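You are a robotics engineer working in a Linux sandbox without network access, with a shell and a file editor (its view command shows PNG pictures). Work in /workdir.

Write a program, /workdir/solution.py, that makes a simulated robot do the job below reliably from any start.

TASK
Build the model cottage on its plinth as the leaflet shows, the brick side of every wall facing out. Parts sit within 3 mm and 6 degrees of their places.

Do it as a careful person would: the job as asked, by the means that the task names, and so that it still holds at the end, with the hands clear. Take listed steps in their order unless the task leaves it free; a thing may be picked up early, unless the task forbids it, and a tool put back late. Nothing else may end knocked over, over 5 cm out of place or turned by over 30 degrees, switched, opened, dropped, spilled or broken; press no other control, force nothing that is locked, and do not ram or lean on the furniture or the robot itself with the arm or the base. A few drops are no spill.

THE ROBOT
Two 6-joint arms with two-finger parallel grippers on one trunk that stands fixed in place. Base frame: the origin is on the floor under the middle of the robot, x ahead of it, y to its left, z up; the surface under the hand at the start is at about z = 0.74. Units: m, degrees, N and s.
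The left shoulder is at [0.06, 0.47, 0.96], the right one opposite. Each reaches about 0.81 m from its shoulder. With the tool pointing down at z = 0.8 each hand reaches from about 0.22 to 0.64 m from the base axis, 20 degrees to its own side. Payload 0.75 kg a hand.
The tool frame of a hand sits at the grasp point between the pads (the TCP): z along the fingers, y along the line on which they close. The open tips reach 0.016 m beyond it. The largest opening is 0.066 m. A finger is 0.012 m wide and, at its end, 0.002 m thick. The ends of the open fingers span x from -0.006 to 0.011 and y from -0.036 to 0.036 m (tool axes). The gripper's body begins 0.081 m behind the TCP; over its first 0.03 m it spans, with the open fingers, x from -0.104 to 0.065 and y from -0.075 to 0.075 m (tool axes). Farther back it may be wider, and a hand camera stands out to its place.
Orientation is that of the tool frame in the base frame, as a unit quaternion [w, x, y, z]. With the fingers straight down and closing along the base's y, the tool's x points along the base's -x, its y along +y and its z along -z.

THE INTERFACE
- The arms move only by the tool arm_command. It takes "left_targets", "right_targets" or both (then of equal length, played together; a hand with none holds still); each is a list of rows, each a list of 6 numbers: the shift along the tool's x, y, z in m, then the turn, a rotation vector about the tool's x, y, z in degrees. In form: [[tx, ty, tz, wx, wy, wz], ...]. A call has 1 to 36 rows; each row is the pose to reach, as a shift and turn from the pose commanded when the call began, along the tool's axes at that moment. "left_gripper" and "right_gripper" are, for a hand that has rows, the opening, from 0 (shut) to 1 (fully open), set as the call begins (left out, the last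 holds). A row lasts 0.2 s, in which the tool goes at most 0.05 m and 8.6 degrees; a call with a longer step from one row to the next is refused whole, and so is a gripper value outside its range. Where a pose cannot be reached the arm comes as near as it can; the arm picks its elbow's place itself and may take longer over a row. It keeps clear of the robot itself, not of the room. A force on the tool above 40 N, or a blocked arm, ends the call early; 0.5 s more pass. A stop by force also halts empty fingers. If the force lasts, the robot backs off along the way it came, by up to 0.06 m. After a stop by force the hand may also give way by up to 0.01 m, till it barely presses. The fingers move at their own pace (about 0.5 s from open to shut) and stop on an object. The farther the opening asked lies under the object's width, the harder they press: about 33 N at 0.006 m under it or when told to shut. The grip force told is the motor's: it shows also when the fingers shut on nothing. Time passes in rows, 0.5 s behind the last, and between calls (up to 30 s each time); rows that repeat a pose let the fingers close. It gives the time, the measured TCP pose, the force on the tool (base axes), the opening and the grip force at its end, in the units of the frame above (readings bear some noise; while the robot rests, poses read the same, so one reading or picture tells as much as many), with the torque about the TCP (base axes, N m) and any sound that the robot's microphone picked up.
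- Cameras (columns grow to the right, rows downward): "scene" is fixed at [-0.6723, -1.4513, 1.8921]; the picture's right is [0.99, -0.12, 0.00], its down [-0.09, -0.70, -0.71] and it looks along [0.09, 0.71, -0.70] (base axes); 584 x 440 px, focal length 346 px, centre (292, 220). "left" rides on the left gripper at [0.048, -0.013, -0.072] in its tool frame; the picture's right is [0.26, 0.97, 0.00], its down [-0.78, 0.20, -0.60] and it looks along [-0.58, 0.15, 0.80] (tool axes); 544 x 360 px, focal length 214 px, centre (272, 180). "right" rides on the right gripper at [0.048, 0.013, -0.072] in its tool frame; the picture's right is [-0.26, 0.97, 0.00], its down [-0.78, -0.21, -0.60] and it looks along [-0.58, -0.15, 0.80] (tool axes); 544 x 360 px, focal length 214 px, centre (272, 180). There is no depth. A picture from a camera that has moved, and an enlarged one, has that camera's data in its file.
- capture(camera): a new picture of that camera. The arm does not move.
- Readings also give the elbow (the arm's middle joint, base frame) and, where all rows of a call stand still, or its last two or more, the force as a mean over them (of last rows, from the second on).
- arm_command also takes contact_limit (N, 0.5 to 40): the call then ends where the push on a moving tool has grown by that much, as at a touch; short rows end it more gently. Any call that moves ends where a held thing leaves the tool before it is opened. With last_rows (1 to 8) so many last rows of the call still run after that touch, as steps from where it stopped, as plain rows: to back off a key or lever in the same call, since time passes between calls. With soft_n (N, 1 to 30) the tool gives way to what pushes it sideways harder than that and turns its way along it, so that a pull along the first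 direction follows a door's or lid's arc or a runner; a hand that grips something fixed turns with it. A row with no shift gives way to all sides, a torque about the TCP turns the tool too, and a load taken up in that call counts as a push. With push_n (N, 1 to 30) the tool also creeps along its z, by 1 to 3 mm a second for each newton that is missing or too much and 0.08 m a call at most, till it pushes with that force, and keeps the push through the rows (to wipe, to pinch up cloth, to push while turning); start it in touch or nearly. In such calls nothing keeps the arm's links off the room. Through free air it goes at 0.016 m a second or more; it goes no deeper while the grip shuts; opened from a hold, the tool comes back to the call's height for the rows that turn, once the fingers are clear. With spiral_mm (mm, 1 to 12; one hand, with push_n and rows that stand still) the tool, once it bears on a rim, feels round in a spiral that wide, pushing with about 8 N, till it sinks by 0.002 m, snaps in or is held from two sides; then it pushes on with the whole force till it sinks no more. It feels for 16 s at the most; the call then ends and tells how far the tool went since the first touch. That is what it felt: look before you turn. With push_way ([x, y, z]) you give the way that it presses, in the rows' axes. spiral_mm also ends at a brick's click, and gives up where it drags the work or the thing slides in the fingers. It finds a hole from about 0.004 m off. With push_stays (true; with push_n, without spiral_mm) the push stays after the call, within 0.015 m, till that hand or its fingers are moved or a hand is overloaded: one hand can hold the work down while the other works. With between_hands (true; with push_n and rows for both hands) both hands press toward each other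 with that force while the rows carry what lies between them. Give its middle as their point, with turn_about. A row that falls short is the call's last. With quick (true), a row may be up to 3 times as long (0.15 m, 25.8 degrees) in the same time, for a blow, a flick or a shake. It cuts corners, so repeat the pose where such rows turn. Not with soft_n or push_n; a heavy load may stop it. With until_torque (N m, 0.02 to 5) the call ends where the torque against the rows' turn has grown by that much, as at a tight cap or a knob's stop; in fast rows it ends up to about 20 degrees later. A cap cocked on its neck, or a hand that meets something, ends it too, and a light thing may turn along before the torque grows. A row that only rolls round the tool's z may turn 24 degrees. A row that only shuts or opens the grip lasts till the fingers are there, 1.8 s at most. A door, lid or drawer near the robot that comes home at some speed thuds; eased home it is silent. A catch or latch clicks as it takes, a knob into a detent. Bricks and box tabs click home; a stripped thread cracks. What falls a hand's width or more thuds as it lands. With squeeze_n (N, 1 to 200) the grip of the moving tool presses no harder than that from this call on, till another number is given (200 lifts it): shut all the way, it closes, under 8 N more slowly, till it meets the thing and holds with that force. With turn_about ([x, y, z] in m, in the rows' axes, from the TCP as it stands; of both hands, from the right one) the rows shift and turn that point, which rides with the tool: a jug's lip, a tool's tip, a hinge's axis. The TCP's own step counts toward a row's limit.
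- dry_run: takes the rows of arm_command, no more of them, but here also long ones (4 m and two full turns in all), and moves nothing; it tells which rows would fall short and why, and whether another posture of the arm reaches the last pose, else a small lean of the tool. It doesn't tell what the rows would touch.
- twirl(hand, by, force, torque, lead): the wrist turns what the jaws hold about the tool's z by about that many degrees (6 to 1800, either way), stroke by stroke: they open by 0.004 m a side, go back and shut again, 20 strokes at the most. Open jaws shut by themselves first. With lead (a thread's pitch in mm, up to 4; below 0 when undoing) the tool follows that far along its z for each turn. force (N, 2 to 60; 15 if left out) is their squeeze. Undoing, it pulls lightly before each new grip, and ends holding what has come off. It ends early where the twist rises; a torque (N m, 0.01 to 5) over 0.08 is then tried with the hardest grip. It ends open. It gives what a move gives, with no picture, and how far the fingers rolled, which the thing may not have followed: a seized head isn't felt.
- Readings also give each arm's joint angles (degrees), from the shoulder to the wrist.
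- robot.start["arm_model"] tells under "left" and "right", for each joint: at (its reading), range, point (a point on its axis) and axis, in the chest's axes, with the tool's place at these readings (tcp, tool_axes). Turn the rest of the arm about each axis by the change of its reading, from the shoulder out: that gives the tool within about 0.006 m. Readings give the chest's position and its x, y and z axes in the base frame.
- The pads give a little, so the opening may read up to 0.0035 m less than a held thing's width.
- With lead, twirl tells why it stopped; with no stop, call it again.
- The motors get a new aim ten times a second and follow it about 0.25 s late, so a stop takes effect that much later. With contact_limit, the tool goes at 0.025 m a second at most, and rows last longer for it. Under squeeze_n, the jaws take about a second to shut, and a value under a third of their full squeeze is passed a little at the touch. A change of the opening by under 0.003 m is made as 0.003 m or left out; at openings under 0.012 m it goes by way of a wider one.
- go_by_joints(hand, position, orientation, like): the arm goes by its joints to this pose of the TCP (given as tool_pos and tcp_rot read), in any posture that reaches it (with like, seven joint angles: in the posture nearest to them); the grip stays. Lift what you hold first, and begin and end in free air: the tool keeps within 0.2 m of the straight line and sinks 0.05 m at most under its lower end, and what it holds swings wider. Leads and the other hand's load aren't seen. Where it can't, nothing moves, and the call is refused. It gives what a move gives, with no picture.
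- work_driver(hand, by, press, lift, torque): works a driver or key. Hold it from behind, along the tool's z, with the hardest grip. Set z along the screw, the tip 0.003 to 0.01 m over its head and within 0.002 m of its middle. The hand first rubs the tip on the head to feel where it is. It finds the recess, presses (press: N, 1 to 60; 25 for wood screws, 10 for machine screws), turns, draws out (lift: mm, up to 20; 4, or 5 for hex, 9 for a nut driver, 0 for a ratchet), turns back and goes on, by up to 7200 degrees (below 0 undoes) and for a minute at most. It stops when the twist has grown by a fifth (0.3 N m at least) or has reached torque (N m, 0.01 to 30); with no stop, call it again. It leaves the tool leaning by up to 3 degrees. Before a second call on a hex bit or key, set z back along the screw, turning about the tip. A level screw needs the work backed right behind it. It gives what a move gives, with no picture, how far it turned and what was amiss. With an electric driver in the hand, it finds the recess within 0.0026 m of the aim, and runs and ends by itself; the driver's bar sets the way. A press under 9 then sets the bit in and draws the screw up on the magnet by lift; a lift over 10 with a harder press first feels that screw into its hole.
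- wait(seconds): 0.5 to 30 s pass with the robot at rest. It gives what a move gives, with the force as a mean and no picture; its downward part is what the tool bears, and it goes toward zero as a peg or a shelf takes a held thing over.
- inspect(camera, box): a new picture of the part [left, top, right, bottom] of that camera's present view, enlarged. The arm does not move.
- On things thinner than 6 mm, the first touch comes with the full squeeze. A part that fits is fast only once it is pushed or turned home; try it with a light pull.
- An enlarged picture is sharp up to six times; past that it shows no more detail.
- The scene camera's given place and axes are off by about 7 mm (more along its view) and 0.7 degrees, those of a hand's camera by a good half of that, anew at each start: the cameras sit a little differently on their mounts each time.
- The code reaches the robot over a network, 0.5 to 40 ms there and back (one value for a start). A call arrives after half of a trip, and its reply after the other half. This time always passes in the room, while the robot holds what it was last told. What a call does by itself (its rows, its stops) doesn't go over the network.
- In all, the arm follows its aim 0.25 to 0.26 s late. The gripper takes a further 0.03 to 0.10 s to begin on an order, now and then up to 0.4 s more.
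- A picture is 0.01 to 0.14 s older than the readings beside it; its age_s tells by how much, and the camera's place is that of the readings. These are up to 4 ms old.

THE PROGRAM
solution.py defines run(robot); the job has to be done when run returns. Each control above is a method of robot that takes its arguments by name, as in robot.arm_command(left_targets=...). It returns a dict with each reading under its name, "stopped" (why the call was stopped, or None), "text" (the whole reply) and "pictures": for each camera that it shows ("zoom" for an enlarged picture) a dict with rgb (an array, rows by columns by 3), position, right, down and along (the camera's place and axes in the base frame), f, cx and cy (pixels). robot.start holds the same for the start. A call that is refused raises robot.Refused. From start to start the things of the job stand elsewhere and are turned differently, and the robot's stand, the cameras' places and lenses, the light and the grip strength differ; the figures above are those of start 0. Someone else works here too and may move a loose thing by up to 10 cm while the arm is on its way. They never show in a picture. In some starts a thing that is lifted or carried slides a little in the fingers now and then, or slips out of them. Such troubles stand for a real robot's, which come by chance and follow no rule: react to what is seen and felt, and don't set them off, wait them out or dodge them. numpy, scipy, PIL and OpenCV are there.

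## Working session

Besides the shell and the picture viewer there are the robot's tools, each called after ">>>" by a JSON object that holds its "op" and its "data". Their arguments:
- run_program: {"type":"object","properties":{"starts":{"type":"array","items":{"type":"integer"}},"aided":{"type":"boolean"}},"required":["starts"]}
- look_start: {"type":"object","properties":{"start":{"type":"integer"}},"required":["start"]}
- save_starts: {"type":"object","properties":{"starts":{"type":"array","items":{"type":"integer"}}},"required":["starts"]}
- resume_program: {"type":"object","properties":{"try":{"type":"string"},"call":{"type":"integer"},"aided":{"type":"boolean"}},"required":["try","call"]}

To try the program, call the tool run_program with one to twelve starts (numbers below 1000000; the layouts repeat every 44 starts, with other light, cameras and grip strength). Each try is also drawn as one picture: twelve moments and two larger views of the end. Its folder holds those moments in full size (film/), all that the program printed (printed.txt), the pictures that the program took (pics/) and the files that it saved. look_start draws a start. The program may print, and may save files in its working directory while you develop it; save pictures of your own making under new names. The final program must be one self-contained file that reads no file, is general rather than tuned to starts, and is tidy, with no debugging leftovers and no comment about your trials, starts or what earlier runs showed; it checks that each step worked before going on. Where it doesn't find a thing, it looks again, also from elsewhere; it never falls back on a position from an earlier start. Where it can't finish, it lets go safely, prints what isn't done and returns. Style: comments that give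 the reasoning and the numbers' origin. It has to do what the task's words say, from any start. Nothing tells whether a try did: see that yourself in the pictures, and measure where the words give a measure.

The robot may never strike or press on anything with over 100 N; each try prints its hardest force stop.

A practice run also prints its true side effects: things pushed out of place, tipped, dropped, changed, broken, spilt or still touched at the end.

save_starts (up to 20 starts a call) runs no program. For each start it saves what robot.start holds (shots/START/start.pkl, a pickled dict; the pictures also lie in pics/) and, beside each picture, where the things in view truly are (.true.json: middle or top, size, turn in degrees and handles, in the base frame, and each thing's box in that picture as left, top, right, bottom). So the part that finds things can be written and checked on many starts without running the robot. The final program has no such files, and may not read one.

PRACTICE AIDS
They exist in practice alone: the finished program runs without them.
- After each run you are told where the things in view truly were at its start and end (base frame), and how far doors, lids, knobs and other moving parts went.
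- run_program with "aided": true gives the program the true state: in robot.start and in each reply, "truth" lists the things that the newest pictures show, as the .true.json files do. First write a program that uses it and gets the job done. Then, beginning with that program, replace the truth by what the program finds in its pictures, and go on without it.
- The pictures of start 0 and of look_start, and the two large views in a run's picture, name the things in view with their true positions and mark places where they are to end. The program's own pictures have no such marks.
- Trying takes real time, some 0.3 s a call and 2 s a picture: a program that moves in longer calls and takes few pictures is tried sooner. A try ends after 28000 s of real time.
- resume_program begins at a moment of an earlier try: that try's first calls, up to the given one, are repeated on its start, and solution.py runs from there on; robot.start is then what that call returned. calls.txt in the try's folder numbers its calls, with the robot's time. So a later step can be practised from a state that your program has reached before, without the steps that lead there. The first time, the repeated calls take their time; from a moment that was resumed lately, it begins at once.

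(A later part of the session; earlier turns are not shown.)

```bash
cd /workdir; cat src/l_build.py
```

```text
from k_survey import *  # DEV

# ----------------------------------------------------------------------------
# Taking, handing over and building in
# ----------------------------------------------------------------------------


def close_on(room, side, name, grasp, sides, slack, landmarks=()):
    """From before a thing: measures it, goes to it and shuts the fingers."""
    arm, width = room.arms[side], part_of(name).width
    for _ in range(3):
        if not look(room, sides, name, slack, landmarks):
            raise Trouble(f"the {name} is not where it was")
        tool = room.pose_of(name) @ grasp
        distance, angle = apart(arm.tool, tool @ BACK)
        if distance < 9 * MM and angle < 5 * DEG:
            break
        room.slide(side, tool @ BACK)
    for _ in range(2):      # a short correction scatters more than a new approach does
        room.slide(side, tool @ pose(0.55 * BACK[:3, 3]))
        room.feel(side, tool, stride=0.008)
        note("close", name, change_to(tool, arm.tool) / spread(1, 1), arm.force)  # DEV
        if apart(arm.tool, tool)[0] < 3 * MM:
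            break
    else:
        raise Trouble(f"the {side} hand met something on its way to the {name}")
    opening = arm.width
    arm.grip(0)
    if not -3.5 * MM < arm.width - width < 1.5 * MM:     # the pads give by up to 3.5 mm
        found = arm.width
        arm.grip(opening)
        raise Trouble(f"the {side} hand shut to {found / MM:.1f} mm, which is not the {name}")
    room.held[side], room.widths[side] = (name, inv(grasp)), arm.width


def take_hold(room, name, side, grasp, width):
    """Grips a thing at rest, which takes up so much room between the fingers."""
    tool = room.places[name] @ grasp
    room.arms[side].grip(approach_costs(room, side, tool[None], room.bodies((), [name]), width)[1][0])
    room.go(side, inverse(side, tool @ BACK))
    close_on(room, side, name, grasp, [side], LOOSE_SLACK, neighbours(room, middle_of(room, name), [name]))


def pick(room, name, side, grasp):
    arm, lift = room.arms[side], lift_height(room, name)
    take_hold(room, name, side, grasp, part_of(name).width)
    take_away(room, name)
    if room.feel(side, shifted(arm.tool, EZ * lift)):
        raise Trouble(f"the {name} is caught")
    note("lifted", name, arm.width, arm.force)  # DEV


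def hand_over(room, name, giver, take):
    taker, opening = OTHER[giver], part_of(name).width + TIGHT + 3 * MM
    posture = meeting(room, name, giver, inv(room.held[giver][1]), take)
    if posture is None:
        raise Trouble(f"the hands cannot meet with the {name}")
    room.go(giver, posture)
    room.arms[taker].grip(opening)
    room.go(taker, inverse(taker, room.pose_of(name) @ take @ BACK))
    close_on(room, taker, name, take, SIDES, GRIP_SLACK)
    note("both hold", room.arms[giver].force, room.arms[taker].force)  # DEV
    room.arms[giver].grip(opening)
    del room.held[giver]
    room.slide(giver, room.arms[giver].tool @ BACK)
    room.check_load(taker)


def let_go(room, side, base=None):
    """Opens the fingers as far as there is room, and draws them back."""
    arm, name = room.arms[side], room.held[side][0]
    T = room.pose_of(name)
    arm.grip(approach_costs(room, side, arm.tool[None], room.bodies((), [name]), part_of(name).width)[1][0])
    del room.held[side]
    if name not in room.built:
        put(room, name, T, base)
    room.slide(side, arm.tool @ BACK, touching=True)


def swivel(room, name):
    """A loose part that no arm can well take as it lies turns to the pads when they shut on it
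    askew. Does that if it helps, and tells whether it did."""
    part, T, others = part_of(name), room.places[name], room.bodies((), [name])
    in_a_hole = clearance(solids_of([(name, part.shape, T[None])]), solids_of(others), 0.01)[0] < -5 * MM
    if in_a_hole or pick_costs(room, name).min() < BARELY:
        return False
    pads, options = T @ part.grasps[0] @ pose(PAD), []
    for side, angle in itertools.product(SIDES, np.array([-45, -30, -15, 15, 30, 45]) * DEG):
        tools = pose(pads[:, :3, 3], rot(EZ * angle) @ pads[:, :3, :3]) @ pose(-PAD)
        width = min((part.width + 0.02 * abs(np.sin(angle))) / np.cos(angle), FULL_OPENING - TIGHT)     # pads 20 mm wide
        costs = (approach_costs(room, side, tools, others + [(name, part.shape, T)], width)[0] + part.grasps[1] + 3 * abs(angle) +
                 0.5 * rise_costs(room, side, tools, others, part.width, (0, lift_height(room, name))))
        options.append((costs.min(), side, inv(T) @ tools[costs.argmin()], width))
    cost, side, grasp, width = min(options, key=lambda option: option[0])
    note("swivel", name, cost, side, width, (T @ grasp)[:3, 2], apply(grasp, PAD) / MM)  # DEV
    if cost < BARELY:
        take_hold(room, name, side, grasp, width)
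        note("swivelled", room.arms[side].width, room.arms[side].force)  # DEV
        let_go(room, side)
        lose(room, name)
    return cost < BARELY


def turn_plinth(room, name, site):
    """If no arm can well bring a part to its site, turns the plinth and draws it nearer, by the foot of its
    stack: to 18 degrees and 25 mm from where it first lay at the most. Tells whether it did."""
    def reach(state):
        return min(place_costs(state, name, state.places["plinth"] @ site, side, part_of(name).grasps[0])[0].min() for side in SIDES)

    if "stack" not in room.built or reach(room) < BARELY:
        return False
    stack, options = PARTS["stack"], []
    grasps = stack.grasps[0][(stack.grasps[0] @ np.r_[PAD, 1])[:, 2] < 0.04]
    for turn, shift in itertools.product((-18, 18), (0, -25)):
        after = room.imagined()
        move_base(after, "plinth", nudged(room.first_plinth, spread((0, 0, turn), (shift, 0, 0))))
        gap = clearance(solids_of([(None, SHAPES["plinth"], after.places["plinth"][None])]),
                        solids_of([body for body in room.bodies(()) if body[0] in RACKS]), 0.01)[0]
        for side in SIDES if gap > 5 * MM else ():
            costs = sum(approach_costs(state, side, state.places["stack"] @ grasps, state.bodies((), ["stack"]), stack.width)[0]
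                        for state in (room, after))
            options.append((costs.min() + reach(after), side, grasps[costs.argmin()], after.places["plinth"]))
    cost, side, grasp, goal = min(options, key=lambda option: option[0], default=[np.inf] * 4)
    note("turn plinth", [round(o[0], 1) for o in options])  # DEV
    if cost < BARELY:
        take_hold(room, "stack", side, grasp, stack.width)
        riding = inv(room.arms[side].tool) @ room.places["plinth"]
        try:
            room.feel(side, goal @ inv(riding))
            note("turned", change_to(goal @ inv(riding), room.arms[side].tool) / spread(1, 1), room.arms[side].force)  # DEV
        finally:
            move_base(room, "plinth", room.arms[side].tool @ riding)
            let_go(room, side)
        with keeping_high(room):
            find_again(room, "plinth")
            note("plinth off its goal", change_to(goal, room.places["plinth"]) / spread(1, 1))  # DEV
        review(room, BASES[:2])
    return cost < BARELY


class Insertion:
    """Builds in the part that a hand holds, while the other hand's camera watches. Heights count from its seat."""

    def __init__(self, room, side, site):
        self.room, self.side, self.arm, self.site = room, side, room.arms[side], site
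        self.name = room.held[side][0]
        self.part = part_of(self.name)
        # Walls slide between two piers, roof and pot over the stack. These guides stand loosely,
        # so the part is aimed at their tops as they are seen.
        kind = "stack" if self.name in ("roof", "pot") else "pier" if self.part.entry > 0.05 else None
        self.guides = sorted((n for n in room.built if kind_of(n) == kind), key=lambda n: apart(room.built[n], site)[0])[:2]
        self.lean = np.zeros(3)
        self.hover = self.part.entry + HOVER

    def target(self, height):
        return shifted(self.room.places["plinth"] @ self.site, EZ * height + self.lean)

    def tool(self, height):
        return self.target(height) @ inv(self.room.held[self.side][1])

    def miss(self, height, points):
        """How far the part is from where it should be at that height, at points near it."""
        return apply(self.room.pose_of(self.name) @ inv(self.target(height)), points) - points

    def mouths(self):
        """Where the part first meets what it goes into."""
        tops = [top_of(self.room, guide, self.room.places[guide]) for guide in self.guides]
        return np.array(tops or [self.target(0)[:3, 3]])

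    def placing(self):
        """The cost, the best way round and the height to let go at, for the part as it is held."""
        room = self.room
        return [x[0] for x in place_costs(room, self.name, room.places["plinth"] @ self.site, self.side, inv(room.held[self.side][1])[None])]

    def twins(self, T):
        """Only its grooves tell which way round a pier is, so that is asked again at each close look."""
        return T @ pose(R=QUARTERS) if "pier" in self.name else T[None]

    def sight(self, move, guesses=(None,), limit=0.6 * MM):
        room, short = self.room, self.placing()[2]
        way = inverse(self.side, np.array([self.tool(self.hover), self.tool(self.part.entry), self.tool(short), self.tool(short) @ BACK]))
        way = [("unknown", shape, T) for q in way if np.isfinite(q).all()
               for _, shape, T in room.links(self.side, q, self.part.width + ROOMY)]
        fit = observe(room, self.side, self.name, GRIP_SLACK, self.guides, self.mouths().mean(0), way, move, guesses, limit)
        if not fit:
            raise Trouble(f"the {self.name} is not seen in the hand")
        if self.guides:
            back = room.places["plinth"] @ inv(fit.poses["plinth"])
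            self.lean = (np.mean([top_of(room, n, back @ fit.poses[n]) for n in self.guides], 0) - self.mouths().mean(0)) * [1, 1, 0]

    def line_up(self):
        """Brings the part to just over its place. The joints stick and slip, the more so on a
        short way; so where the readings are off, it comes down anew from higher up."""
        height = self.part.entry + 4 * MM
        for attempt in range(5):
            if attempt or np.abs(self.miss(self.hover, self.mouths())[:, :2]).max() > 2 * MM:
                self.room.slide(self.side, self.tool(self.hover + 6 * MM))
            self.room.slide(self.side, self.tool(height))
            note("  line up", self.miss(height, self.mouths()).ravel() / MM)  # DEV
            if np.abs(self.miss(height, self.mouths())[:, :2]).max() < (0.7 + 0.15 * attempt) * MM:
                break

    def press(self, height, jiggles):
        """Whether the hand goes down to that height. The arm is soft: each millimetre that it
        falls short presses with one or two newtons."""
        room, arm = self.room, self.arm
        room.feel(self.side, self.tool(height))
        for size in (*jiggles, None):
            note("  press", size, round(height / MM), change_to(self.tool(height), arm.tool) / spread(1, 1), arm.force)  # DEV
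            if arm.tool[2, 3] - self.tool(height)[2, 3] < 2.5 * MM:
                return True
            if size:
                arm.jiggle(room.line(self.side, [self.tool(height)])[-1], size)
                room.check_load(self.side)
        return False

    def enter(self, height):
        """Whether the part gets in. A tenon is pushed along its own axis; a broad part that rests
        on one of its guides swings in the fingers instead, which only the cameras tell."""
        self.line_up()
        if not self.guides:
            return self.press(height, (1, 2))
        if not (self.press(height + 3.5 * MM, ()) and self.press(height, ())):
            return False
        self.sight(move=False, limit=1.2 * MM)
        miss = self.miss(height, self.mouths() + self.lean)
        note("  entered", miss.ravel() / MM)  # DEV
        return max(np.abs(miss[:, :2]).max(), miss[:, 2].max(), np.ptp(miss[:, 2])) < 4.5 * MM

    def run(self):
        room, side, name, inside = self.room, self.side, self.name, self.part.entry - 9 * MM
        for attempt in range(9):
            cost, turn, _ = self.placing()
            if not np.isfinite(cost):
                raise Trouble(f"the {name} has shifted in the hand")
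            self.site = self.site @ turn
            if apart(self.arm.tool, self.tool(self.hover))[0] > 0.025 or apart(self.arm.tool, self.tool(self.hover))[1] > 12 * DEG:
                room.go(side, inverse(side, self.tool(self.hover)))
            elif attempt:
                room.slide(side, self.tool(self.hover))
            self.sight(attempt % 3 == 0, self.twins(room.pose_of(name)))
            distance, angle = apart(room.pose_of(name), self.target(self.hover))
            note("hover", name, "lean", self.lean / MM, change_to(self.target(self.hover), room.pose_of(name)) / spread(1, 1))  # DEV
            # The arm's errors change with its posture, so a long correction is looked at again.
            if distance < 9 * MM and angle < 3 * DEG and np.isfinite(self.placing()[0]):
                if self.enter(inside):
                    return self.seat(inside)
                room.slide(side, shifted(self.arm.tool, EZ * (self.tool(self.hover) - self.arm.tool)[2, 3]), touching=True)
        raise Trouble(f"the {name} does not go into its place")

    def seat(self, inside):
        """Takes the part down from just inside its place, lets go and looks how it sits. The stack is not pressed on."""
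        room, name, short = self.room, self.name, self.placing()[2]
        for height in np.arange(short - 0.5 * MM, inside - 2 * MM, 0.022)[::-1]:
            if not self.press(height, () if "stack" in self.guides else (1, 2)):
                break
        note("seat", short, change_to(self.tool(short), self.arm.tool) / spread(1, 1), self.arm.force)  # DEV
        left = room.pose_of(name)[2, 3] - self.target(0)[2, 3]
        let_go(room, self.side, "plinth")
        # A part that was let go short of its seat may have stuck anywhere on its way down.
        room.places[name] = self.target(0)
        guesses = [T for height in np.arange(0, max(left, 0) + 4 * MM, 6 * MM) for T in self.twins(self.target(height))]
        if not observe(room, self.side, name, spread(2, 1.5), (), middle_of(room, name), (), False, guesses, 0.9 * MM):
            raise Trouble(f"the {name} is not seen in its place")
        if not (judge(room, name, room.places[name], 0.75) or look_closely(room, name, "plinth", 0.85)):
            raise Trouble(f"the {name} does not sit right")


def build(room, name, series, site):
    """Takes a part through a series of grasps to its site."""
    note("plan", name, [(s, (apply(g, PAD) / MM).round(), g[:3, 2]) for s, g in series])  # DEV
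    if not room.held:
        pick(room, name, *series[0])
    for (giver, _), (_, take) in zip(series, series[1:]):
        hand_over(room, name, giver, take)
    checkpoint(room, "holding " + name)  # DEV
    Insertion(room, series[-1][0], site).run()
```

```bash
cd /workdir; cat src/i_plan.py src/m_main.py
```

```text
from h_room import *  # DEV

# ----------------------------------------------------------------------------
# Choosing grasps. An arm reaches the far parts only with its hand tilted, and some not
# in any grasp that it could also build them in with; these change hands in the air.
# ----------------------------------------------------------------------------
PAD = np.array([2, 0, 10]) * MM     # where the pads hold a thing: 6 mm short of the tips (tool axes)
BACK = pose((0, 0, -0.05))          # from a grasp to where the fingers are clear of the thing
ROOMY, TIGHT = 18 * MM, 9 * MM      # how much wider than a thing the fingers open
BARELY = 12                         # the cost of what can only just be done; an easy move costs under 1
HOVER = 18 * MM                     # a part waits so high over its hole, and is lifted so far out of one


class Part:
    """A kind of part. width: between the pads; entry: how far it slides into its place; turns: how
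    many ways round it fits; contacts: where the pads may hold it, with the cost of each place."""

    def __init__(self, kind, width, entry, turns, closings, contacts, step=15):
        self.shape, self.width, self.entry = SHAPES[kind], width * MM, entry * MM
        self.turns = pose(R=about(2, np.arange(turns) * 2 * np.pi / turns))
        self.closings, self.contacts, self.step = closings, contacts, step

    def grasps(self):
        """Poses of the tool in the part's axes, every `step` degrees round each contact, and their costs."""
        rows = np.array(list(itertools.product(range(len(self.contacts)), self.closings, np.arange(0, 360, self.step))))
        contact = np.array(self.contacts, float)[rows[:, 0].astype(int)]
        R = about(2, rows[:, 1] * DEG) @ about(1, rows[:, 2] * DEG)
        G = pose(contact[:, :3] * MM - R @ PAD, R)
        body = solids_of([(None, self.shape, np.eye(4))])

        def gaps(opening, tools):
            return clearance(solids_of([(None, hand_shape(side, opening_of(opening)), tools) for side in SIDES]), body, 0.01)

        fits = (gaps(self.width + 4 * MM, G) > 0) & (gaps(self.width + ROOMY, G) > 4 * MM) & (gaps(0, G @ BACK) > 8 * MM)
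        return G[fits], contact[fits, 3]


SQUARE, FLAT, ROUND = (0, 90, 180, 270), (0, 180), range(0, 360, 30)
WALL_CONTACTS = [(x, 0, 63, abs(x) / 100) for x in range(-48, 49, 6)] + [(x, 0, 14, 0.5) for x in (-46, 22, 46)]
PARTS = {
    "pier": Part("pier", 23.3, 15, 1, SQUARE, [(0, 0, z, cost) for z, cost in ((65, 0.6), (61, 0), (48, 0.1), (30, 0.3), (10, 0.5))], 9),
    "doorway wall": Part("doorway wall", 6.5, 72, 1, FLAT, WALL_CONTACTS, 7.5),
    "weathered wall": Part("weathered wall", 6.5, 72, 1, FLAT, WALL_CONTACTS, 7.5),
    "gable": Part("gable", 6.5, 72, 1, FLAT, [(0, 0, 104, 0), (-18, 0, 90, 0.1), (18, 0, 90, 0.1), (-34, 0, 78, 0.3),
                                              (34, 0, 78, 0.3), (-24, 0, 14, 0.5), (24, 0, 14, 0.5)]),
    "door": Part("door", 5.3, 10, 1, FLAT, [(0, 0, 47, 0), (0, 0, 2, 1)], 7.5),
    "stack": Part("stack", 21.5, 16, 4, SQUARE, [(0, 0, z, cost) for z, cost in ((141, 0), (115, 0), (80, 0.2), (30, 0.5))]),
    "lamp post": Part("lamp post", 14.5, 15, 12, ROUND, [(0, 0, 66, 0), (0, 0, 6, 1)]),
    "pot": Part("pot", 17.5, 10, 12, ROUND, [(0, 0, 13, 0)]),
    "roof": Part("roof", 10, 46, 1, FLAT, [(x, 0, 67.5, abs(x) / 40) for x in (-8, -25, -45, -70, 70)])}


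def kind_of(name):
    return name if name in SHAPES else next(kind for kind in SHAPES if kind in name)


def part_of(name):
    return PARTS[kind_of(name)]


def posture_costs(room, side, tools, others, width, load=None):
    """The cost of taking an arm through each row of tool poses; infinite where it cannot. What can only
    just be done is a last resort; it also keeps a plan alive when a closer look changes things a little."""
    Q = inverse(side, tools)
    able = allowed(Q, 2.5 * DEG).all(1)
    Q, costs = Q[able], np.full(len(tools), np.inf)
    if len(Q):
        gaps = room.gaps(side, Q.reshape(-1, 6), others, width, load, cap=0.012).reshape(len(Q), -1).min(1)
        barely = (gaps < 1.5 * MM) | ~allowed(Q).all(1)
        costs[able] = np.where(gaps > 0, 2 * strain(Q).max(1) + 3 * (1 - gaps / 0.012) ** 3 + BARELY * barely, np.inf)
    return costs


def approach_costs(room, side, tools, others, width):
    """The costs of bringing the open fingers to tool poses, or away from them, and the openings."""
    way = tools[:, None] @ pose(BACK[:3, 3] * np.array([0, 0.3, 0.65, 1])[:, None])
    costs = np.array([posture_costs(room, side, way, others, width + extra) + penalty
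                      for extra, penalty in ((ROOMY, 0), (TIGHT, 0.6))])
    return costs.min(0), width + np.where(costs.argmin(0), TIGHT, ROOMY)


def rise_costs(room, side, tools, others, width, heights):
    """The costs of taking the closed hand straight up or down between two heights over tool poses."""
    way = np.stack([shifted(tools, EZ * z) for z in np.linspace(*heights, 4)], 1)
    return posture_costs(room, side, way, others, width)


def lift_height(room, name):
    """Enough to draw a part out of its place on the plinth, out of its rack, or from behind a rail."""
    entry = part_of(name).entry
    return (entry if room.bases.get(name) == "plinth" else min(entry, 22 * MM)) + HOVER


def pick_costs(room, name):
    """For each arm and grasp. A part that another one lies on had better wait."""
    part, others, lift = part_of(name), room.bodies((), [name]), lift_height(room, name)
    tools = room.places[name] @ part.grasps[0]
    loose = [body for body in others if body[0] in NAMES and body[0] not in room.bases]
    rising = solids_of([(name, part.shape, shifted(room.places[name], np.outer([0.012, 0.025], EZ)))])
    covered = bool(loose) and clearance(rising, solids_of(loose), 0.01).min() <= 0
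    return np.array([4 * covered + part.grasps[1] + approach_costs(room, side, tools, others, part.width)[0] +
                     0.5 * rise_costs(room, side, tools, others, part.width, (0, lift)) for side in SIDES])


def place_costs(room, name, target, side, grasps):
    """For each grasp: the cost of building a part in, the best way round for the part, and how far
    short of its seat it is let go. Between the gables a tilted hand may have no room to see a
    wall all the way down; well into its grooves, that slides home by itself."""
    part, others = part_of(name), room.bodies((), [name])
    tools = ((target @ part.turns)[:, None] @ grasps).reshape(-1, 4, 4)
    shorts = np.array([0, 8, 16, 24, 32, 40, 48] if part.entry > 0.05 else [0]) * MM
    costs = []
    for short in shorts:
        # Pushing along the fingers keeps a part from turning in them; nor is it turned round without need.
        cost = 1.5 * (1 + tools[:, 2, 2]) + (short > 0) + short / 0.015 + 0.4 * (np.arange(len(tools)) >= len(grasps))
        cost += 0.5 * rise_costs(room, side, tools, others, part.width, (short, part.entry + HOVER))
        able = np.isfinite(cost)
        cost[able] += approach_costs(room, side, shifted(tools[able], EZ * short), others, part.width)[0]
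        costs.append(cost)
        if cost.min() < 1.5 and len(grasps) > 1:
            break
    costs = np.reshape(costs, (-1, len(grasps)))
    short, turn = np.divmod(costs.argmin(0), len(part.turns))
    return costs.min(0), part.turns[turn], shorts[short]


@functools.lru_cache(maxsize=None)
def meeting_postures(side):
    """Easy postures that put a hand between the shoulders, well over the kit."""
    n = 30000
    Q = inverse(side, pose(RANDOM.uniform((0.28, -0.08, 1.0), (0.44, 0.08, 1.16), (n, 3)),
                           Rotation.from_quat(RANDOM.normal(size=(n, 4))).as_matrix()))
    Q = Q[allowed(Q)]
    return Q[np.argsort(strain(Q))[:3000]]


def meeting(room, name, giver, grasp, take):
    """The giver's posture for handing a thing over, or None."""
    part, taker, others = part_of(name), OTHER[giver], room.bodies((), [name])
    Q = meeting_postures(giver)
    tools = {giver: forward(giver, Q)}
    tools[taker] = tools[giver] @ inv(grasp) @ take
    costs = np.zeros(len(Q))
    for side in SIDES:
        for T in (tools[side], tools[side] @ BACK):
            P = inverse(side, T)
            costs += np.where(allowed(P), strain(P) + 0.1 * (P[:, 3] ** 2), np.inf)
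    for i in np.argsort(costs)[:min(8, np.isfinite(costs).sum())]:
        postures = {side: inverse(side, np.array([tools[side][i], tools[side][i] @ BACK])) for side in SIDES}
        forearm = {side: room.links(side, postures[side][0], part.width)[1:] for side in SIDES}
        if all(room.gaps(side, postures[side], others + forearm[OTHER[side]], part.width + ROOMY,
                         (part.shape, inv(grasp)) if side == giver else None, cap=0.03).min() >= 0.03 for side in SIDES):
            return Q[i]
    return None


HANDOVER_COST = 5


def handover_costs(giver, grasps, takes, width, besides, limit):
    """The cost for each grasp of the giver and each of the taker, with what the pair costs
    `besides`; infinite where the open hands come within 7 mm. The pairs are tried in the order
    of their promise, as long as they may beat `limit`, a function of the costs so far."""
    mine, theirs = (hand_shape(side, opening_of(width + TIGHT + 3 * MM)) for side in (giver, OTHER[giver]))
    between = inv(grasps)[:, None] @ takes
    facing, pads = between[..., 2, 2], np.linalg.norm(between[..., :3, :3] @ PAD + between[..., :3, 3] - PAD, axis=2)
    least = np.where((facing < 0.55) & (pads > 0.02), besides + HANDOVER_COST + 0.5 * (facing + 0.4) ** 2, np.inf)
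    costs, order = np.full(least.shape, np.inf), cheapest(least, 30000)
    for first in range(0, len(order), 1000):
        pairs = tuple(order[first:first + 1000].T)
        if least[pairs][0] >= limit(costs):
            break
        gaps = clearance(solids_of([(None, theirs, between[pairs])]), solids_of([(None, mine, np.eye(4))]), 0.02)
        costs[pairs] = np.where(gaps > 7 * MM, least[pairs] + 4 * (1 - gaps / 0.02) ** 2, np.inf)
    return costs


def cheapest(costs, count):
    """The indices of the least of some costs, without the infinite ones."""
    order = np.argsort(costs, axis=None)[:min(count, np.isfinite(costs).sum())]
    return order if costs.ndim == 1 else np.transpose(np.unravel_index(order, costs.shape))


def handover_series(room, name, starts, ends, limit):
    """The cheapest series [(side, grasp)] with up to three changes of hands that costs less than
    `limit`, or None. starts: side -> (grasps, costs); ends: side -> costs of the part's grasps."""
    part, found, limit = part_of(name), None, min(limit, 50.0)
    grasps = part.grasps[0]
    between = grasps[np.isclose(np.sin(4 * np.arccos(np.clip(grasps[:, 2, 2], -1, 1))), 0)]     # every 45 degrees
    # A front: the hand that has the part, its possible grasps, their costs and the series that lead there.
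    fronts = [(side, G, costs, [[(side, grasp)] for grasp in G]) for side, (G, costs) in starts.items()]
    for _ in range(3):
        for giver, G, costs, series in fronts:
            taker = OTHER[giver]
            total = handover_costs(giver, G, grasps, part.width, costs[:, None] + ends[taker],
                                   lambda c: min(limit, np.partition(c, 9, axis=None)[9]))
            for i, k in cheapest(total, 30):
                whole = series[i] + [(taker, grasps[k])]
                if total[i, k] < limit and all(meeting(room, name, side, grasp, take) is not None
                                               for (side, grasp), (_, take) in zip(whole, whole[1:])):
                    limit, found = total[i, k], whole
        bound, onward = limit - HANDOVER_COST - min(end.min() for end in ends.values()), []
        for giver, G, costs, series in fronts:
            total = handover_costs(giver, G, between, part.width, costs[:, None], lambda c: bound)
            onward.append((OTHER[giver], between, total.min(0),
                           [series[i] + [(OTHER[giver], grasp)] for i, grasp in zip(total.argmin(0), between)]))
        fronts = onward
    return found


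def plan(room, names, sites):
    """Which of some like parts goes to the first of their sites, and by what series of grasps; or None.
    After troubles the costs are blurred, so that another way gets its turn."""
    grasps = part_of(names[0]).grasps[0]

    def blurred(costs):
        return costs + RANDOM.exponential(0.5 * room.setbacks, costs.shape)

    ends = [blurred(np.array([place_costs(room, names[0], room.places["plinth"] @ site, side, grasps)[0] for side in SIDES]))
            for site in sites]
    for side, (name, grasp) in room.held.items():
        direct = place_costs(room, name, room.places["plinth"] @ sites[0], side, inv(grasp)[None])[0][0]
        series = handover_series(room, name, {side: (inv(grasp)[None], np.zeros(1))}, dict(zip(SIDES, ends[0])), direct)
        return (name, series or [(side, inv(grasp))]) if series or np.isfinite(direct) else None
    picks = [blurred(pick_costs(room, name)) for name in names]
    # Each site should get a part that needs no change of hands, and the first one a part that can be had now.
    guess = np.array([[min((pick + end).min(), pick.min() + end.min() + HANDOVER_COST + 2, 100 if k == 0 else 30)
                       for k, end in enumerate(ends)] for pick in picks])
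    orders = sorted(itertools.permutations(range(len(names))), key=lambda order: guess[order, range(len(order))].sum())
    for i in dict.fromkeys(order[0] for order in orders):
        direct = picks[i] + ends[0]
        series = handover_series(room, names[i], {side: (grasps, costs) for side, costs in zip(SIDES, picks[i])},
                                 dict(zip(SIDES, ends[0])), direct.min())
        series = series or [(SIDES[arm], grasps[k]) for arm, k in cheapest(direct, 1)]
        if series:
            return names[i], series
    return None
from l_build import *  # DEV

# ----------------------------------------------------------------------------
# The job, and getting over troubles
# ----------------------------------------------------------------------------


def draw_back(room):
    """Takes the hands out of whatever they are close to: empty fingers backward, a load straight up."""
    for side in sorted(SIDES, key=lambda side: side in room.held):
        arm = room.arms[side]
        for _ in range(4):
            if room.gaps(side, arm.q[None], room.bodies([OTHER[side]]), load=room.load(side))[0] > 0.015:
                break
            with contextlib.suppress(Trouble):
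                room.feel(side, shifted(arm.tool, 0.03 * EZ) if side in room.held else arm.tool @ pose(-0.03 * EZ))


def remeasure_grip(room, side):
    """Shows a held part to the other hand, high over the kit. It may have swung about the pads,
    or have been taken for a lookalike."""
    name, grasp = room.held[side]
    if not any(room.visit(side, q, 0.03) for q in meeting_postures(side)[:5]):
        return
    views, T, shape = [], room.pose_of(name), room.shapes[name]
    scope = apply(T, shape.middle) + box_corners(*[(-shape.bounds.radius, shape.bounds.radius)] * 3)
    for _ in range(3):
        eyes = [(view.tool @ view.mount)[:3, 3] for view in views]
        watch(room, OTHER[side], [(*skin(room, name), 1.0)], room.bodies([side]), eyes)
        views.append(room.arms[OTHER[side]].picture(scope).kept())
    views.append(room.arms[side].picture(scope))
    swings = [pose(PAD, rot(EY * angle * DEG)) @ pose(-PAD) for angle in range(-90, 91, 15)]
    guesses = [room.arms[side].tool @ swing @ grasp for swing in swings] + list(T @ lookalikes(shape)[1:])
    fit = recognise(room, views, name, 2 * GRIP_SLACK, (), guesses)
    if fit:
        adopt(room, fit, name)


def set_down(room, side):
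    """Lowers a held part on to a free spot of the table, on its broadest side that the hand allows, and lets go."""
    name, grasp = room.held[side]
    shape, n, others = room.shapes[name], 3000, room.bodies(())
    turns = Rotation.create_group("O").as_matrix()[RANDOM.integers(24, size=n)]
    T = pose(RANDOM.uniform((0.26, -0.6, 0), (0.6, 0.6, 0), (n, 3)), about(2, RANDOM.uniform(0, 7, n)) @ turns)
    heights = T[:, 2, :3] @ shape.corners.T
    T[:, 2, 3] = TABLE - heights.min(1)
    tools = T @ inv(grasp)
    costs = approach_costs(room, side, tools, others, part_of(name).width)[0] + 30 * np.ptp(heights, axis=1)
    free = clearance(solids_of([(name, shape, T)]), solids_of(real(others)), 0.03) > 0.02
    on_table = T[:, 0, 3] > room.places["outskirts"][0, 3] - 0.18 + shape.bounds.radius
    for k in cheapest(np.where(free & on_table, costs, np.inf), 20):
        above = inverse(side, shifted(tools[k], 0.04 * EZ))
        if allowed(above) and room.visit(side, above):
            room.feel(side, shifted(tools[k], -3 * MM * EZ))
            let_go(room, side)
            return
    raise Trouble(f"there is no place to put the {name} down")


def recover(room):
    """After a trouble nothing is taken on trust."""
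    draw_back(room)
    for side in list(room.held):
        remeasure_grip(room, side)
    review(room, BASES)


def make_way(room, names, site):
    """For when no series of grasps takes any of some like parts to the next site."""
    for side in list(room.held):
        return set_down(room, side)
    for name in names:
        T = room.places[name]
        if judge(room, name, T, 2):     # walled in a little off its place, or seen badly: it has to do
            room.doubtful[name] = T
            return None
    if not (turn_plinth(room, names[0], site) or any(swivel(room, name) for name in names)):
        raise Trouble(f"no arm can both take the {names[0]} and build it in")


def work(room):
    """Goes on from wherever things stand, till the cottage is built and has been looked over."""
    for _ in range(3 * len(NAMES)):
        find_lost(room)
        steps = [[name for name in names if name not in room.built] for names, _ in STEPS]
        names = next((names for names in steps if names), None)
        if not names:
            review(room, ["plinth"])
            if len(room.built) == len(NAMES):
                return
            continue
        checkpoint(room, "before " + names[0])  # DEV
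        for side in [side for side in room.held if room.held[side][0] not in names]:
            set_down(room, side)
        sites = free_sites(room, names[0])
        chosen = plan(room, names, sites)
        if not chosen:
            make_way(room, names, sites[0])
        elif room.held or not swivel(room, chosen[0]):
            build(room, *chosen, sites[0])
            room.setbacks = 0


def finish(room):
    """Leaves the hands empty and clear, and says how far the job has got."""
    for side in list(room.held):
        with contextlib.suppress(Trouble, room.robot.Refused):
            draw_back(room)
            set_down(room, side)
    with contextlib.suppress(Trouble, room.robot.Refused):
        draw_back(room)
        room.go_home()
    missing = [name for name in NAMES if name not in room.built]
    print("Not built in: " + ", ".join(missing) + "." if missing else "The cottage is built.")
    if room.doubtful:
        print("Not seen to sit right: " + ", ".join(room.doubtful) + ".")


def run(robot):
    room = Room(robot)
    room = dev_start(robot, globals())  # DEV
    for attempt in range(20):
        try:
            if attempt and "leaflet" in room.places:
                recover(room)
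            survey(room)
            work(room)
            break
        except (Trouble, robot.Refused) as trouble:
            print(f"Trouble: {trouble}.")
            note("TROUBLE", trouble); checkpoint(room, "trouble")  # DEV
            room.setbacks += 1
            if room.setbacks > 5:
                break
    finish(room)
```

```bash
cd /workdir; cat src/h_room.py; cat dev/cp.py; cat dev/u4.py
```

```text
from f_arm import *  # DEV

# ----------------------------------------------------------------------------
# Moving about without touching anything
# ----------------------------------------------------------------------------
OTHER = dict(zip(SIDES, SIDES[::-1]))
DOWN = np.diag([-1.0, 1, -1])
# The joints' ranges less a margin. The elbow stays bent by 15 degrees, as a stretched arm
# is hard to steer, and the wrist by 18, as its two roll joints would line up.
LOWEST = np.array([-110, -60, 26, -168, 18, -168]) * DEG
HIGHEST = np.array([110, 67, 150, 168, 121, 168]) * DEG
EFFORT = np.array([1.5, 1.5, 1.2, 0.6, 0.6, 0.35])      # how much a joint's turning counts in a way's length
HOME = {side: inverse(side, pose((0.24, y, 1.10), DOWN)) for side, y in zip(SIDES, (0.5, -0.5))}


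class Trouble(Exception):
    """A step did not work; the message says what was seen or felt."""


def allowed(Q, by=0.0):
    """Within the ranges, widened by so much; the bulky side of the hand must not fold back against the forearm."""
    folded = Q[..., 4] + 22 * DEG * np.maximum(0, -np.cos(Q[..., 5])) > HIGHEST[4] + by
    return ((Q > LOWEST - by) & (Q < HIGHEST + by)).all(-1) & ~folded


def strain(Q):
    """A cost for postures near full stretch, a straight wrist or the ends of the ranges."""
    room = np.minimum(Q - LOWEST, HIGHEST - Q) / (np.array([10, 10, 22, 60, 20, 20]) * DEG)
    return (np.clip(1 - room, 0, 1) ** 2).sum(-1)


class Room:
    """The arms, and the things as far as they are known."""

    def __init__(self, robot):
        self.robot = robot
        self.arms = {side: Arm(robot, side) for side in SIDES}
        self.shapes = {"surroundings": SURROUNDINGS}
        self.places = {"surroundings": np.eye(4)}       # things at rest
        self.bases = {}                                 # name -> the board or plinth that it rests on
        self.built = {}                                 # name -> its place on the plinth
        self.lost = dict.fromkeys(NAMES)                # name -> where it was last, if it has been seen
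        self.held = {}                                  # side -> (name, pose in the tool)
        self.widths = {}                                # side -> the opening read when it was gripped
        self.doubtful = {}                              # name -> its pose: built in, but not seen to sit right
        self.first_plinth = None                        # the pose that the plinth was found at
        self.setbacks = 0                               # troubles since the last part went in

    def imagined(self):
        """A copy, to try out a guess in."""
        twin = copy.copy(self)
        twin.__dict__.update({key: dict(value) for key, value in vars(self).items() if isinstance(value, dict)})
        return twin

    def holder(self, name):
        return next((side for side in self.held if self.held[side][0] == name), None)

    def pose_of(self, name):
        side = self.holder(name)
        return self.arms[side].tool @ self.held[side][1] if side else self.places[name]

    def links(self, side, Q, width):
        """An arm's bodies at many postures: [(name, shape, poses)]."""
        tool, axes, points = chain(side, Q)
        y, z = axes[..., 2, :], axes[..., 3, :]
        return [(side, hand_shape(side, opening_of(width)), tool),
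                (side + " forearm", FOREARM_SHAPE, pose(points[..., 2, :], np.stack([cross(y, z), y, z], -1)))]

    def bodies(self, sides=SIDES, without=()):
        """All that is there now, with the given arms and their loads: [(name, shape, pose)]."""
        found = [(name, self.shapes[name], T) for name, T in self.places.items()]
        for side in sides:
            arm = self.arms[side]
            found += [(name, shape, arm.bias @ T) for name, shape, T in self.links(side, arm.q, arm.width)]
            if side in self.held:
                name, grasp = self.held[side]
                found.append((name, self.shapes[name], arm.tool @ grasp))
        return [body for body in found if body[0] not in without]

    def gaps(self, side, Q, others, width=None, load=None, cap=0.025):
        """How clear an arm, with a load (shape, pose in the tool), stays of other bodies."""
        moving = self.links(side, Q, self.arms[side].width if width is None else width)
        if load:
            moving.append((None, load[0], moving[0][2] @ load[1]))
        return clearance(solids_of(moving), solids_of(others), cap)

    def load(self, side):
        if side in self.held:
            return self.shapes[self.held[side][0]], self.held[side][1]
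        return None

    def route(self, side, goal, margin):
        """Via points from here to a posture, or None: the shortest way through a net of likely
        postures, whose links are checked only when a way uses them."""
        start, others, load = self.arms[side].q, self.bodies([OTHER[side]]), self.load(side)
        ends = np.array([start, goal])
        tools, end_gaps = forward(side, ends), np.maximum(self.gaps(side, ends, others, load=load), 0)
        nodes = [ends, [HOME[side]]]
        for d in (0.04, 0.09, 0.16):
            nodes += [inverse(side, shifted(tools, EZ * d)), inverse(side, tools @ pose(-EZ * d)),
                      ends - np.array([0, 2.2 * d, 0, 0, 0, 0]), ends + np.array([0, -4 * d, 2.5 * d, 0, 0, 0])]
        nodes = np.concatenate(nodes)
        likely = nodes[np.isfinite(nodes).all(1)]
        a, b = likely[RANDOM.integers(len(likely), size=(2, 70))]
        nodes = np.r_[likely, a + (b - a) * RANDOM.random((70, 6)) + RANDOM.normal(size=(70, 6)) * 6 * DEG]

        def clear(Q):
            # Close to the ends the way need not be clearer than they are.
            away = np.linalg.norm(forward(side, Q)[:, None, :3, 3] - tools[:, :3, 3], axis=2)
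            need = np.minimum(margin, (end_gaps - 1.5 * MM + 0.15 * away).min(1))
            return (self.gaps(side, Q, others, load=load, cap=margin) >= need) | (need < 0)

        nodes = nodes[(np.arange(len(nodes)) < 2) | allowed(nodes) & clear(nodes)]
        costs = np.linalg.norm((nodes[:, None] - nodes) * EFFORT, axis=2) + 0.2
        checked = set()
        for _ in range(200):
            total, previous = dijkstra(costs, indices=0, return_predecessors=True)
            if not np.isfinite(total[1]):
                break
            way = [1]
            while way[0]:
                way.insert(0, previous[way[0]])
            for i, k in set(zip(way, way[1:])) - checked:
                share = np.linspace(0, 1, int(costs[i, k] / 0.025))[:, None]     # about every centimetre
                if not clear(nodes[i] + share * (nodes[k] - nodes[i])).all():
                    costs[i, k] = costs[k, i] = 0
                    break
                checked.add((i, k))
            else:
                return nodes[way[1:]]
        return None

    def go(self, side, goal):
        """Brings an arm to a posture, sending the other one home if it is in the way."""
        other = OTHER[side]
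        if not (self.visit(side, goal) or self.visit(other, HOME[other]) and self.visit(side, goal)
                or self.visit(side, goal, margin=0.007)):
            raise Trouble(f"no free way for the {side} arm")

    def open_wide(self, side):
        """Gets the fingers of an empty hand out of its camera's way, if they have the room."""
        arm = self.arms[side]
        if (side not in self.held and arm.width < FULL_OPENING - 3 * MM
                and self.gaps(side, arm.q[None], self.bodies([OTHER[side]]), FULL_OPENING)[0] > 6 * MM):
            arm.grip(FULL_OPENING)

    def go_home(self):
        for side in sorted(SIDES, key=lambda side: -self.arms[side].tool[2, 3]):
            self.go(side, HOME[side])

    def visit(self, side, posture, margin=0.016):
        """Brings an arm to a posture if the way is free as things stand, and tells whether it was."""
        if np.abs(self.arms[side].q - posture).max() < 0.01:
            return True
        way = self.route(side, posture, margin)
        if way is not None:
            self.arms[side].bias = np.eye(4)
            self.follow(side, way)
        return way is not None

    def follow(self, side, path, stride=None, **options):
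        stopped = self.arms[side].follow(path, stride or (0.025 if side in self.held else 0.04), **options)
        self.check_load(side)
        if stopped:
            raise Trouble(f"the {side} arm was stopped: {stopped}")

    def line(self, side, goals):
        """The postures along straight ways of the tool from pose to pose."""
        corners, way = inv(self.arms[side].bias) @ [self.arms[side].tool, *goals], []
        for a, b in zip(corners, corners[1:]):
            distance, angle = apart(a, b)
            n = int(max(distance / 0.03, angle / (8 * DEG))) + 1
            way.extend(nudged(a, change_to(a, b) * np.arange(1, n + 1)[:, None] / n))
        path = inverse(side, np.array(way))
        if not ((path > LOWEST - 9 * DEG) & (path < HIGHEST + 4 * DEG)).all():
            raise Trouble(f"a straight move is out of the {side} arm's reach")
        return path

    def slide(self, side, *goals, stride=0.012, touching=False):
        self.follow(side, self.line(side, goals), stride, touching=touching)

    def feel(self, side, *goals, stride=0.005):
        """A slow straight move that may end on something. Friction alone changes the force reading by up to 15 N."""
        stopped = self.arms[side].follow(self.line(side, goals), stride, touching=True, contact_limit=20)
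        self.check_load(side)
        return stopped

    def check_load(self, side):
        """The thinnest part, the door, reads 3.7 mm between the pads."""
        if side in self.held:
            name, width = self.held[side][0], self.arms[side].width
            change, self.widths[side] = width - self.widths[side], width
            if width < 2 * MM:
                grasp = self.held.pop(side)[1]
                if not self.holder(name):
                    self.lost[name] = self.arms[side].tool @ grasp
                raise Trouble(f"the {name} has left the {side} hand")
            if abs(change) > 2 * MM:
                raise Trouble(f"the {name} has shifted in the {side} hand")

    def viewpoints(self, side, points, distance, others, elevation=(25, 90), count=250, margin=0.02):
        """Free postures that aim the camera at points, their cameras, and which points each one sees."""
        arm, n = self.arms[side], 30 * count
        self.open_wide(side)
        bearing, roll = RANDOM.uniform(-np.pi, np.pi, (2, n))
        R = about(2, bearing) @ about(1, np.pi / 2 + RANDOM.uniform(*elevation, n) * DEG) @ about(2, roll)
        # The fingers leave the picture free from the tool's z axis to 25 degrees beside it.
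        turn = R @ about(1, 12 * DEG)
        eyes = (points.min(0) + points.max(0)) / 2 - RANDOM.uniform(*distance, (n, 1)) * R[:, :, 2]
        Q = inverse(side, pose(eyes - turn @ arm.mount[:3, 3], turn))
        Q = Q[allowed(Q) & (np.abs(Q[:, 3]) < 100 * DEG)][:2 * count]
        Q = Q[self.gaps(side, Q, others, load=self.load(side), cap=margin) >= margin][:count]
        return Q, forward(side, Q) @ arm.mount, self.visible(side, Q, points, real(others))

    def visible(self, side, Q, points, others):
        """For each posture, which of the points are in the picture and not hidden."""
        arm, tools = self.arms[side], forward(side, Q)
        local = (points - tools[:, None, :3, 3]) @ tools[:, :3, :3]
        seen = (local - arm.mount[:3, 3]) @ arm.mount[:3, :3]
        free = (np.abs(seen[..., :2]) * arm.f < seen[..., 2:] * (PICTURE / 2 - 6)).all(2)
        own = [(side, hand_shape(side, opening_of(arm.width)), np.eye(4))]
        own += [("load", *self.load(side))] if side in self.held else []
        free[free] = unhidden(arm.mount[:3, 3], local[free], own, 2 * MM)
        view, point = np.nonzero(free)
        free[free] = unhidden((tools @ arm.mount)[view, :3, 3], points[point], others, -0.5 * MM)
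        return free


def real(bodies):
    """Without the margins that are only kept clear of."""
    return [body for body in bodies if body[0] not in ("surroundings", "outskirts", "unknown")]


def solids_of(bodies):
    return [(solid, T) for _, shape, T in bodies for solid in shape.solids]
from mock import *
import m_main
from m_main import *
def load_cp(path,start=0):
    room=restore(Mock(start%44),path,vars(m_main))
    for side,arm in room.arms.items():
        def follow(path,stride=.03,touching=False,arm=arm,**kw):
            arm.reading=np.array(path[-1])-arm.offsets; arm.guess_aim()
        arm.follow=follow
    return room
from cp import *
for turn,sh in ((-18,0),(-18,-25),(-13,-20)):
    room=mock_room(12); P=room.places['plinth']=nudged(room.places['plinth'],spread((0,0,turn),(sh,0,0)))
    for n in [n for n in room.places if 'pier' in n]: del room.places[n]
    line=''
    for names,sites in STEPS:
        for n,s in zip(names,sites):
            c=[place_costs(room,n,P@s,side,part_of(n).grasps[0])[0].min() for side in SIDES]
            line+=f'{n[:6]} {min(c):.1f}  '; put(room,n,P@s)
    print(turn,sh,line,flush=True)
```

```bash
cd /workdir; grep -n "checkpoint\|cp " runs/029_start56/log.txt | head; ls runs/029_start56/cp; sed -n 85,102p runs/029_start56/log.txt | cut -c1-220; cat dev/mock.py | head -80
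```

```text
58:[ 883  182] checkpoint 113 before door
63:[ 912  183] checkpoint 120 holding door
76:[ 958  185] checkpoint 137 before stack
81:[ 978  187] checkpoint 144 holding stack
95:[1061  193] checkpoint 163 before pier 1
102:[1071  197] checkpoint 163 trouble
130:[1255  225] checkpoint 196 before pier 1
137:[1258  227] checkpoint 196 trouble
165:[1422  257] checkpoint 228 before pier 1
172:[1428  261] checkpoint 228 trouble
113.pkl
120.pkl
137.pkl
144.pkl
163.pkl
196.pkl
228.pkl
257.pkl
286.pkl
315.pkl
[1018  189]   line up [-0.55  0.93 -0.9 ]
[1021  189]   line up [ 1.22  1.08 -0.72]
[1025  189]   line up [ 0.15 -0.6  -6.35]
[1029  189]   press 1 7 [ 0.18 -0.34  0.08  0.88  0.14  6.5 ] [ 6.3 10.2 -0.4]
[1038  189]   press 2 7 [ 0.11  0.3  -0.34  0.61 -0.95 -6.08] [-2.9 -6.  -1.2]
[1042  189]   press 1 0 [-0.05  0.03  0.02 -0.08 -0.03  2.08] [ 5.3  8.7 -3. ]
[1042  189] seat 0.0 [-0.05  0.03  0.02 -0.08 -0.03  1.58] [ 5.3  8.7 -3. ]
[1061  193]   fit16 stack [('r', 0.58, 222), ('l', 0.74, 250)] {'plinth': 0.74, 'door': 0.67} moved [-0.07  0.12  0.12 -1.06  0.14  0.34]
[1061  193]    doubt 0.39 rivals 0
[1061  193] judge stack True [-0.07  0.12  0.19 -0.68  0.26  0.34]
[1061  193] checkpoint 163 before pier 1
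[1069  196] judge pier 1 False [ -0.53   0.23  -2.86 -41.75 130.27  -0.72]
[1069  196] judge pier 2 False [ 48.42  45.49 -83.29 -46.04  77.87  -9.18]
[1069  196] judge pier 3 False [ -0.06   0.08 -88.26  73.89 186.75 -11.74]
[1069  196] judge pier 4 False [  53.28  -78.21   50.61 -134.45   57.41   -9.96]
[1070  196] turn plinth [inf, inf, inf, inf, inf, inf, inf, inf]
[1071  197] TROUBLE no arm can both take the pier 1 and build it in
[1071  197] checkpoint 163 trouble
"""a robot without physics or pictures, for trying the planning offline"""
from world import *
class Refused(Exception): pass
class Mock:
    Refused=Refused
    def __init__(s,i):
        s.start=pickle.load(open(f'/workdir/shots/{i}/start.pkl','rb')); s.calls=0; s.rows=0
def mock_room(i):
    room=Room(Mock(i)); P,S=true_places(i); room.places.update(P); room.shapes.update(S)
    for side,arm in room.arms.items():
        def follow(path,stride=.03,touching=False,arm=arm,**kw):
            arm.robot.rows+=len(arm.aims(path,stride)); arm.robot.calls+=1; arm.reading=np.array(path[-1]); arm.guess_aim()
        arm.follow=follow
    return room
```

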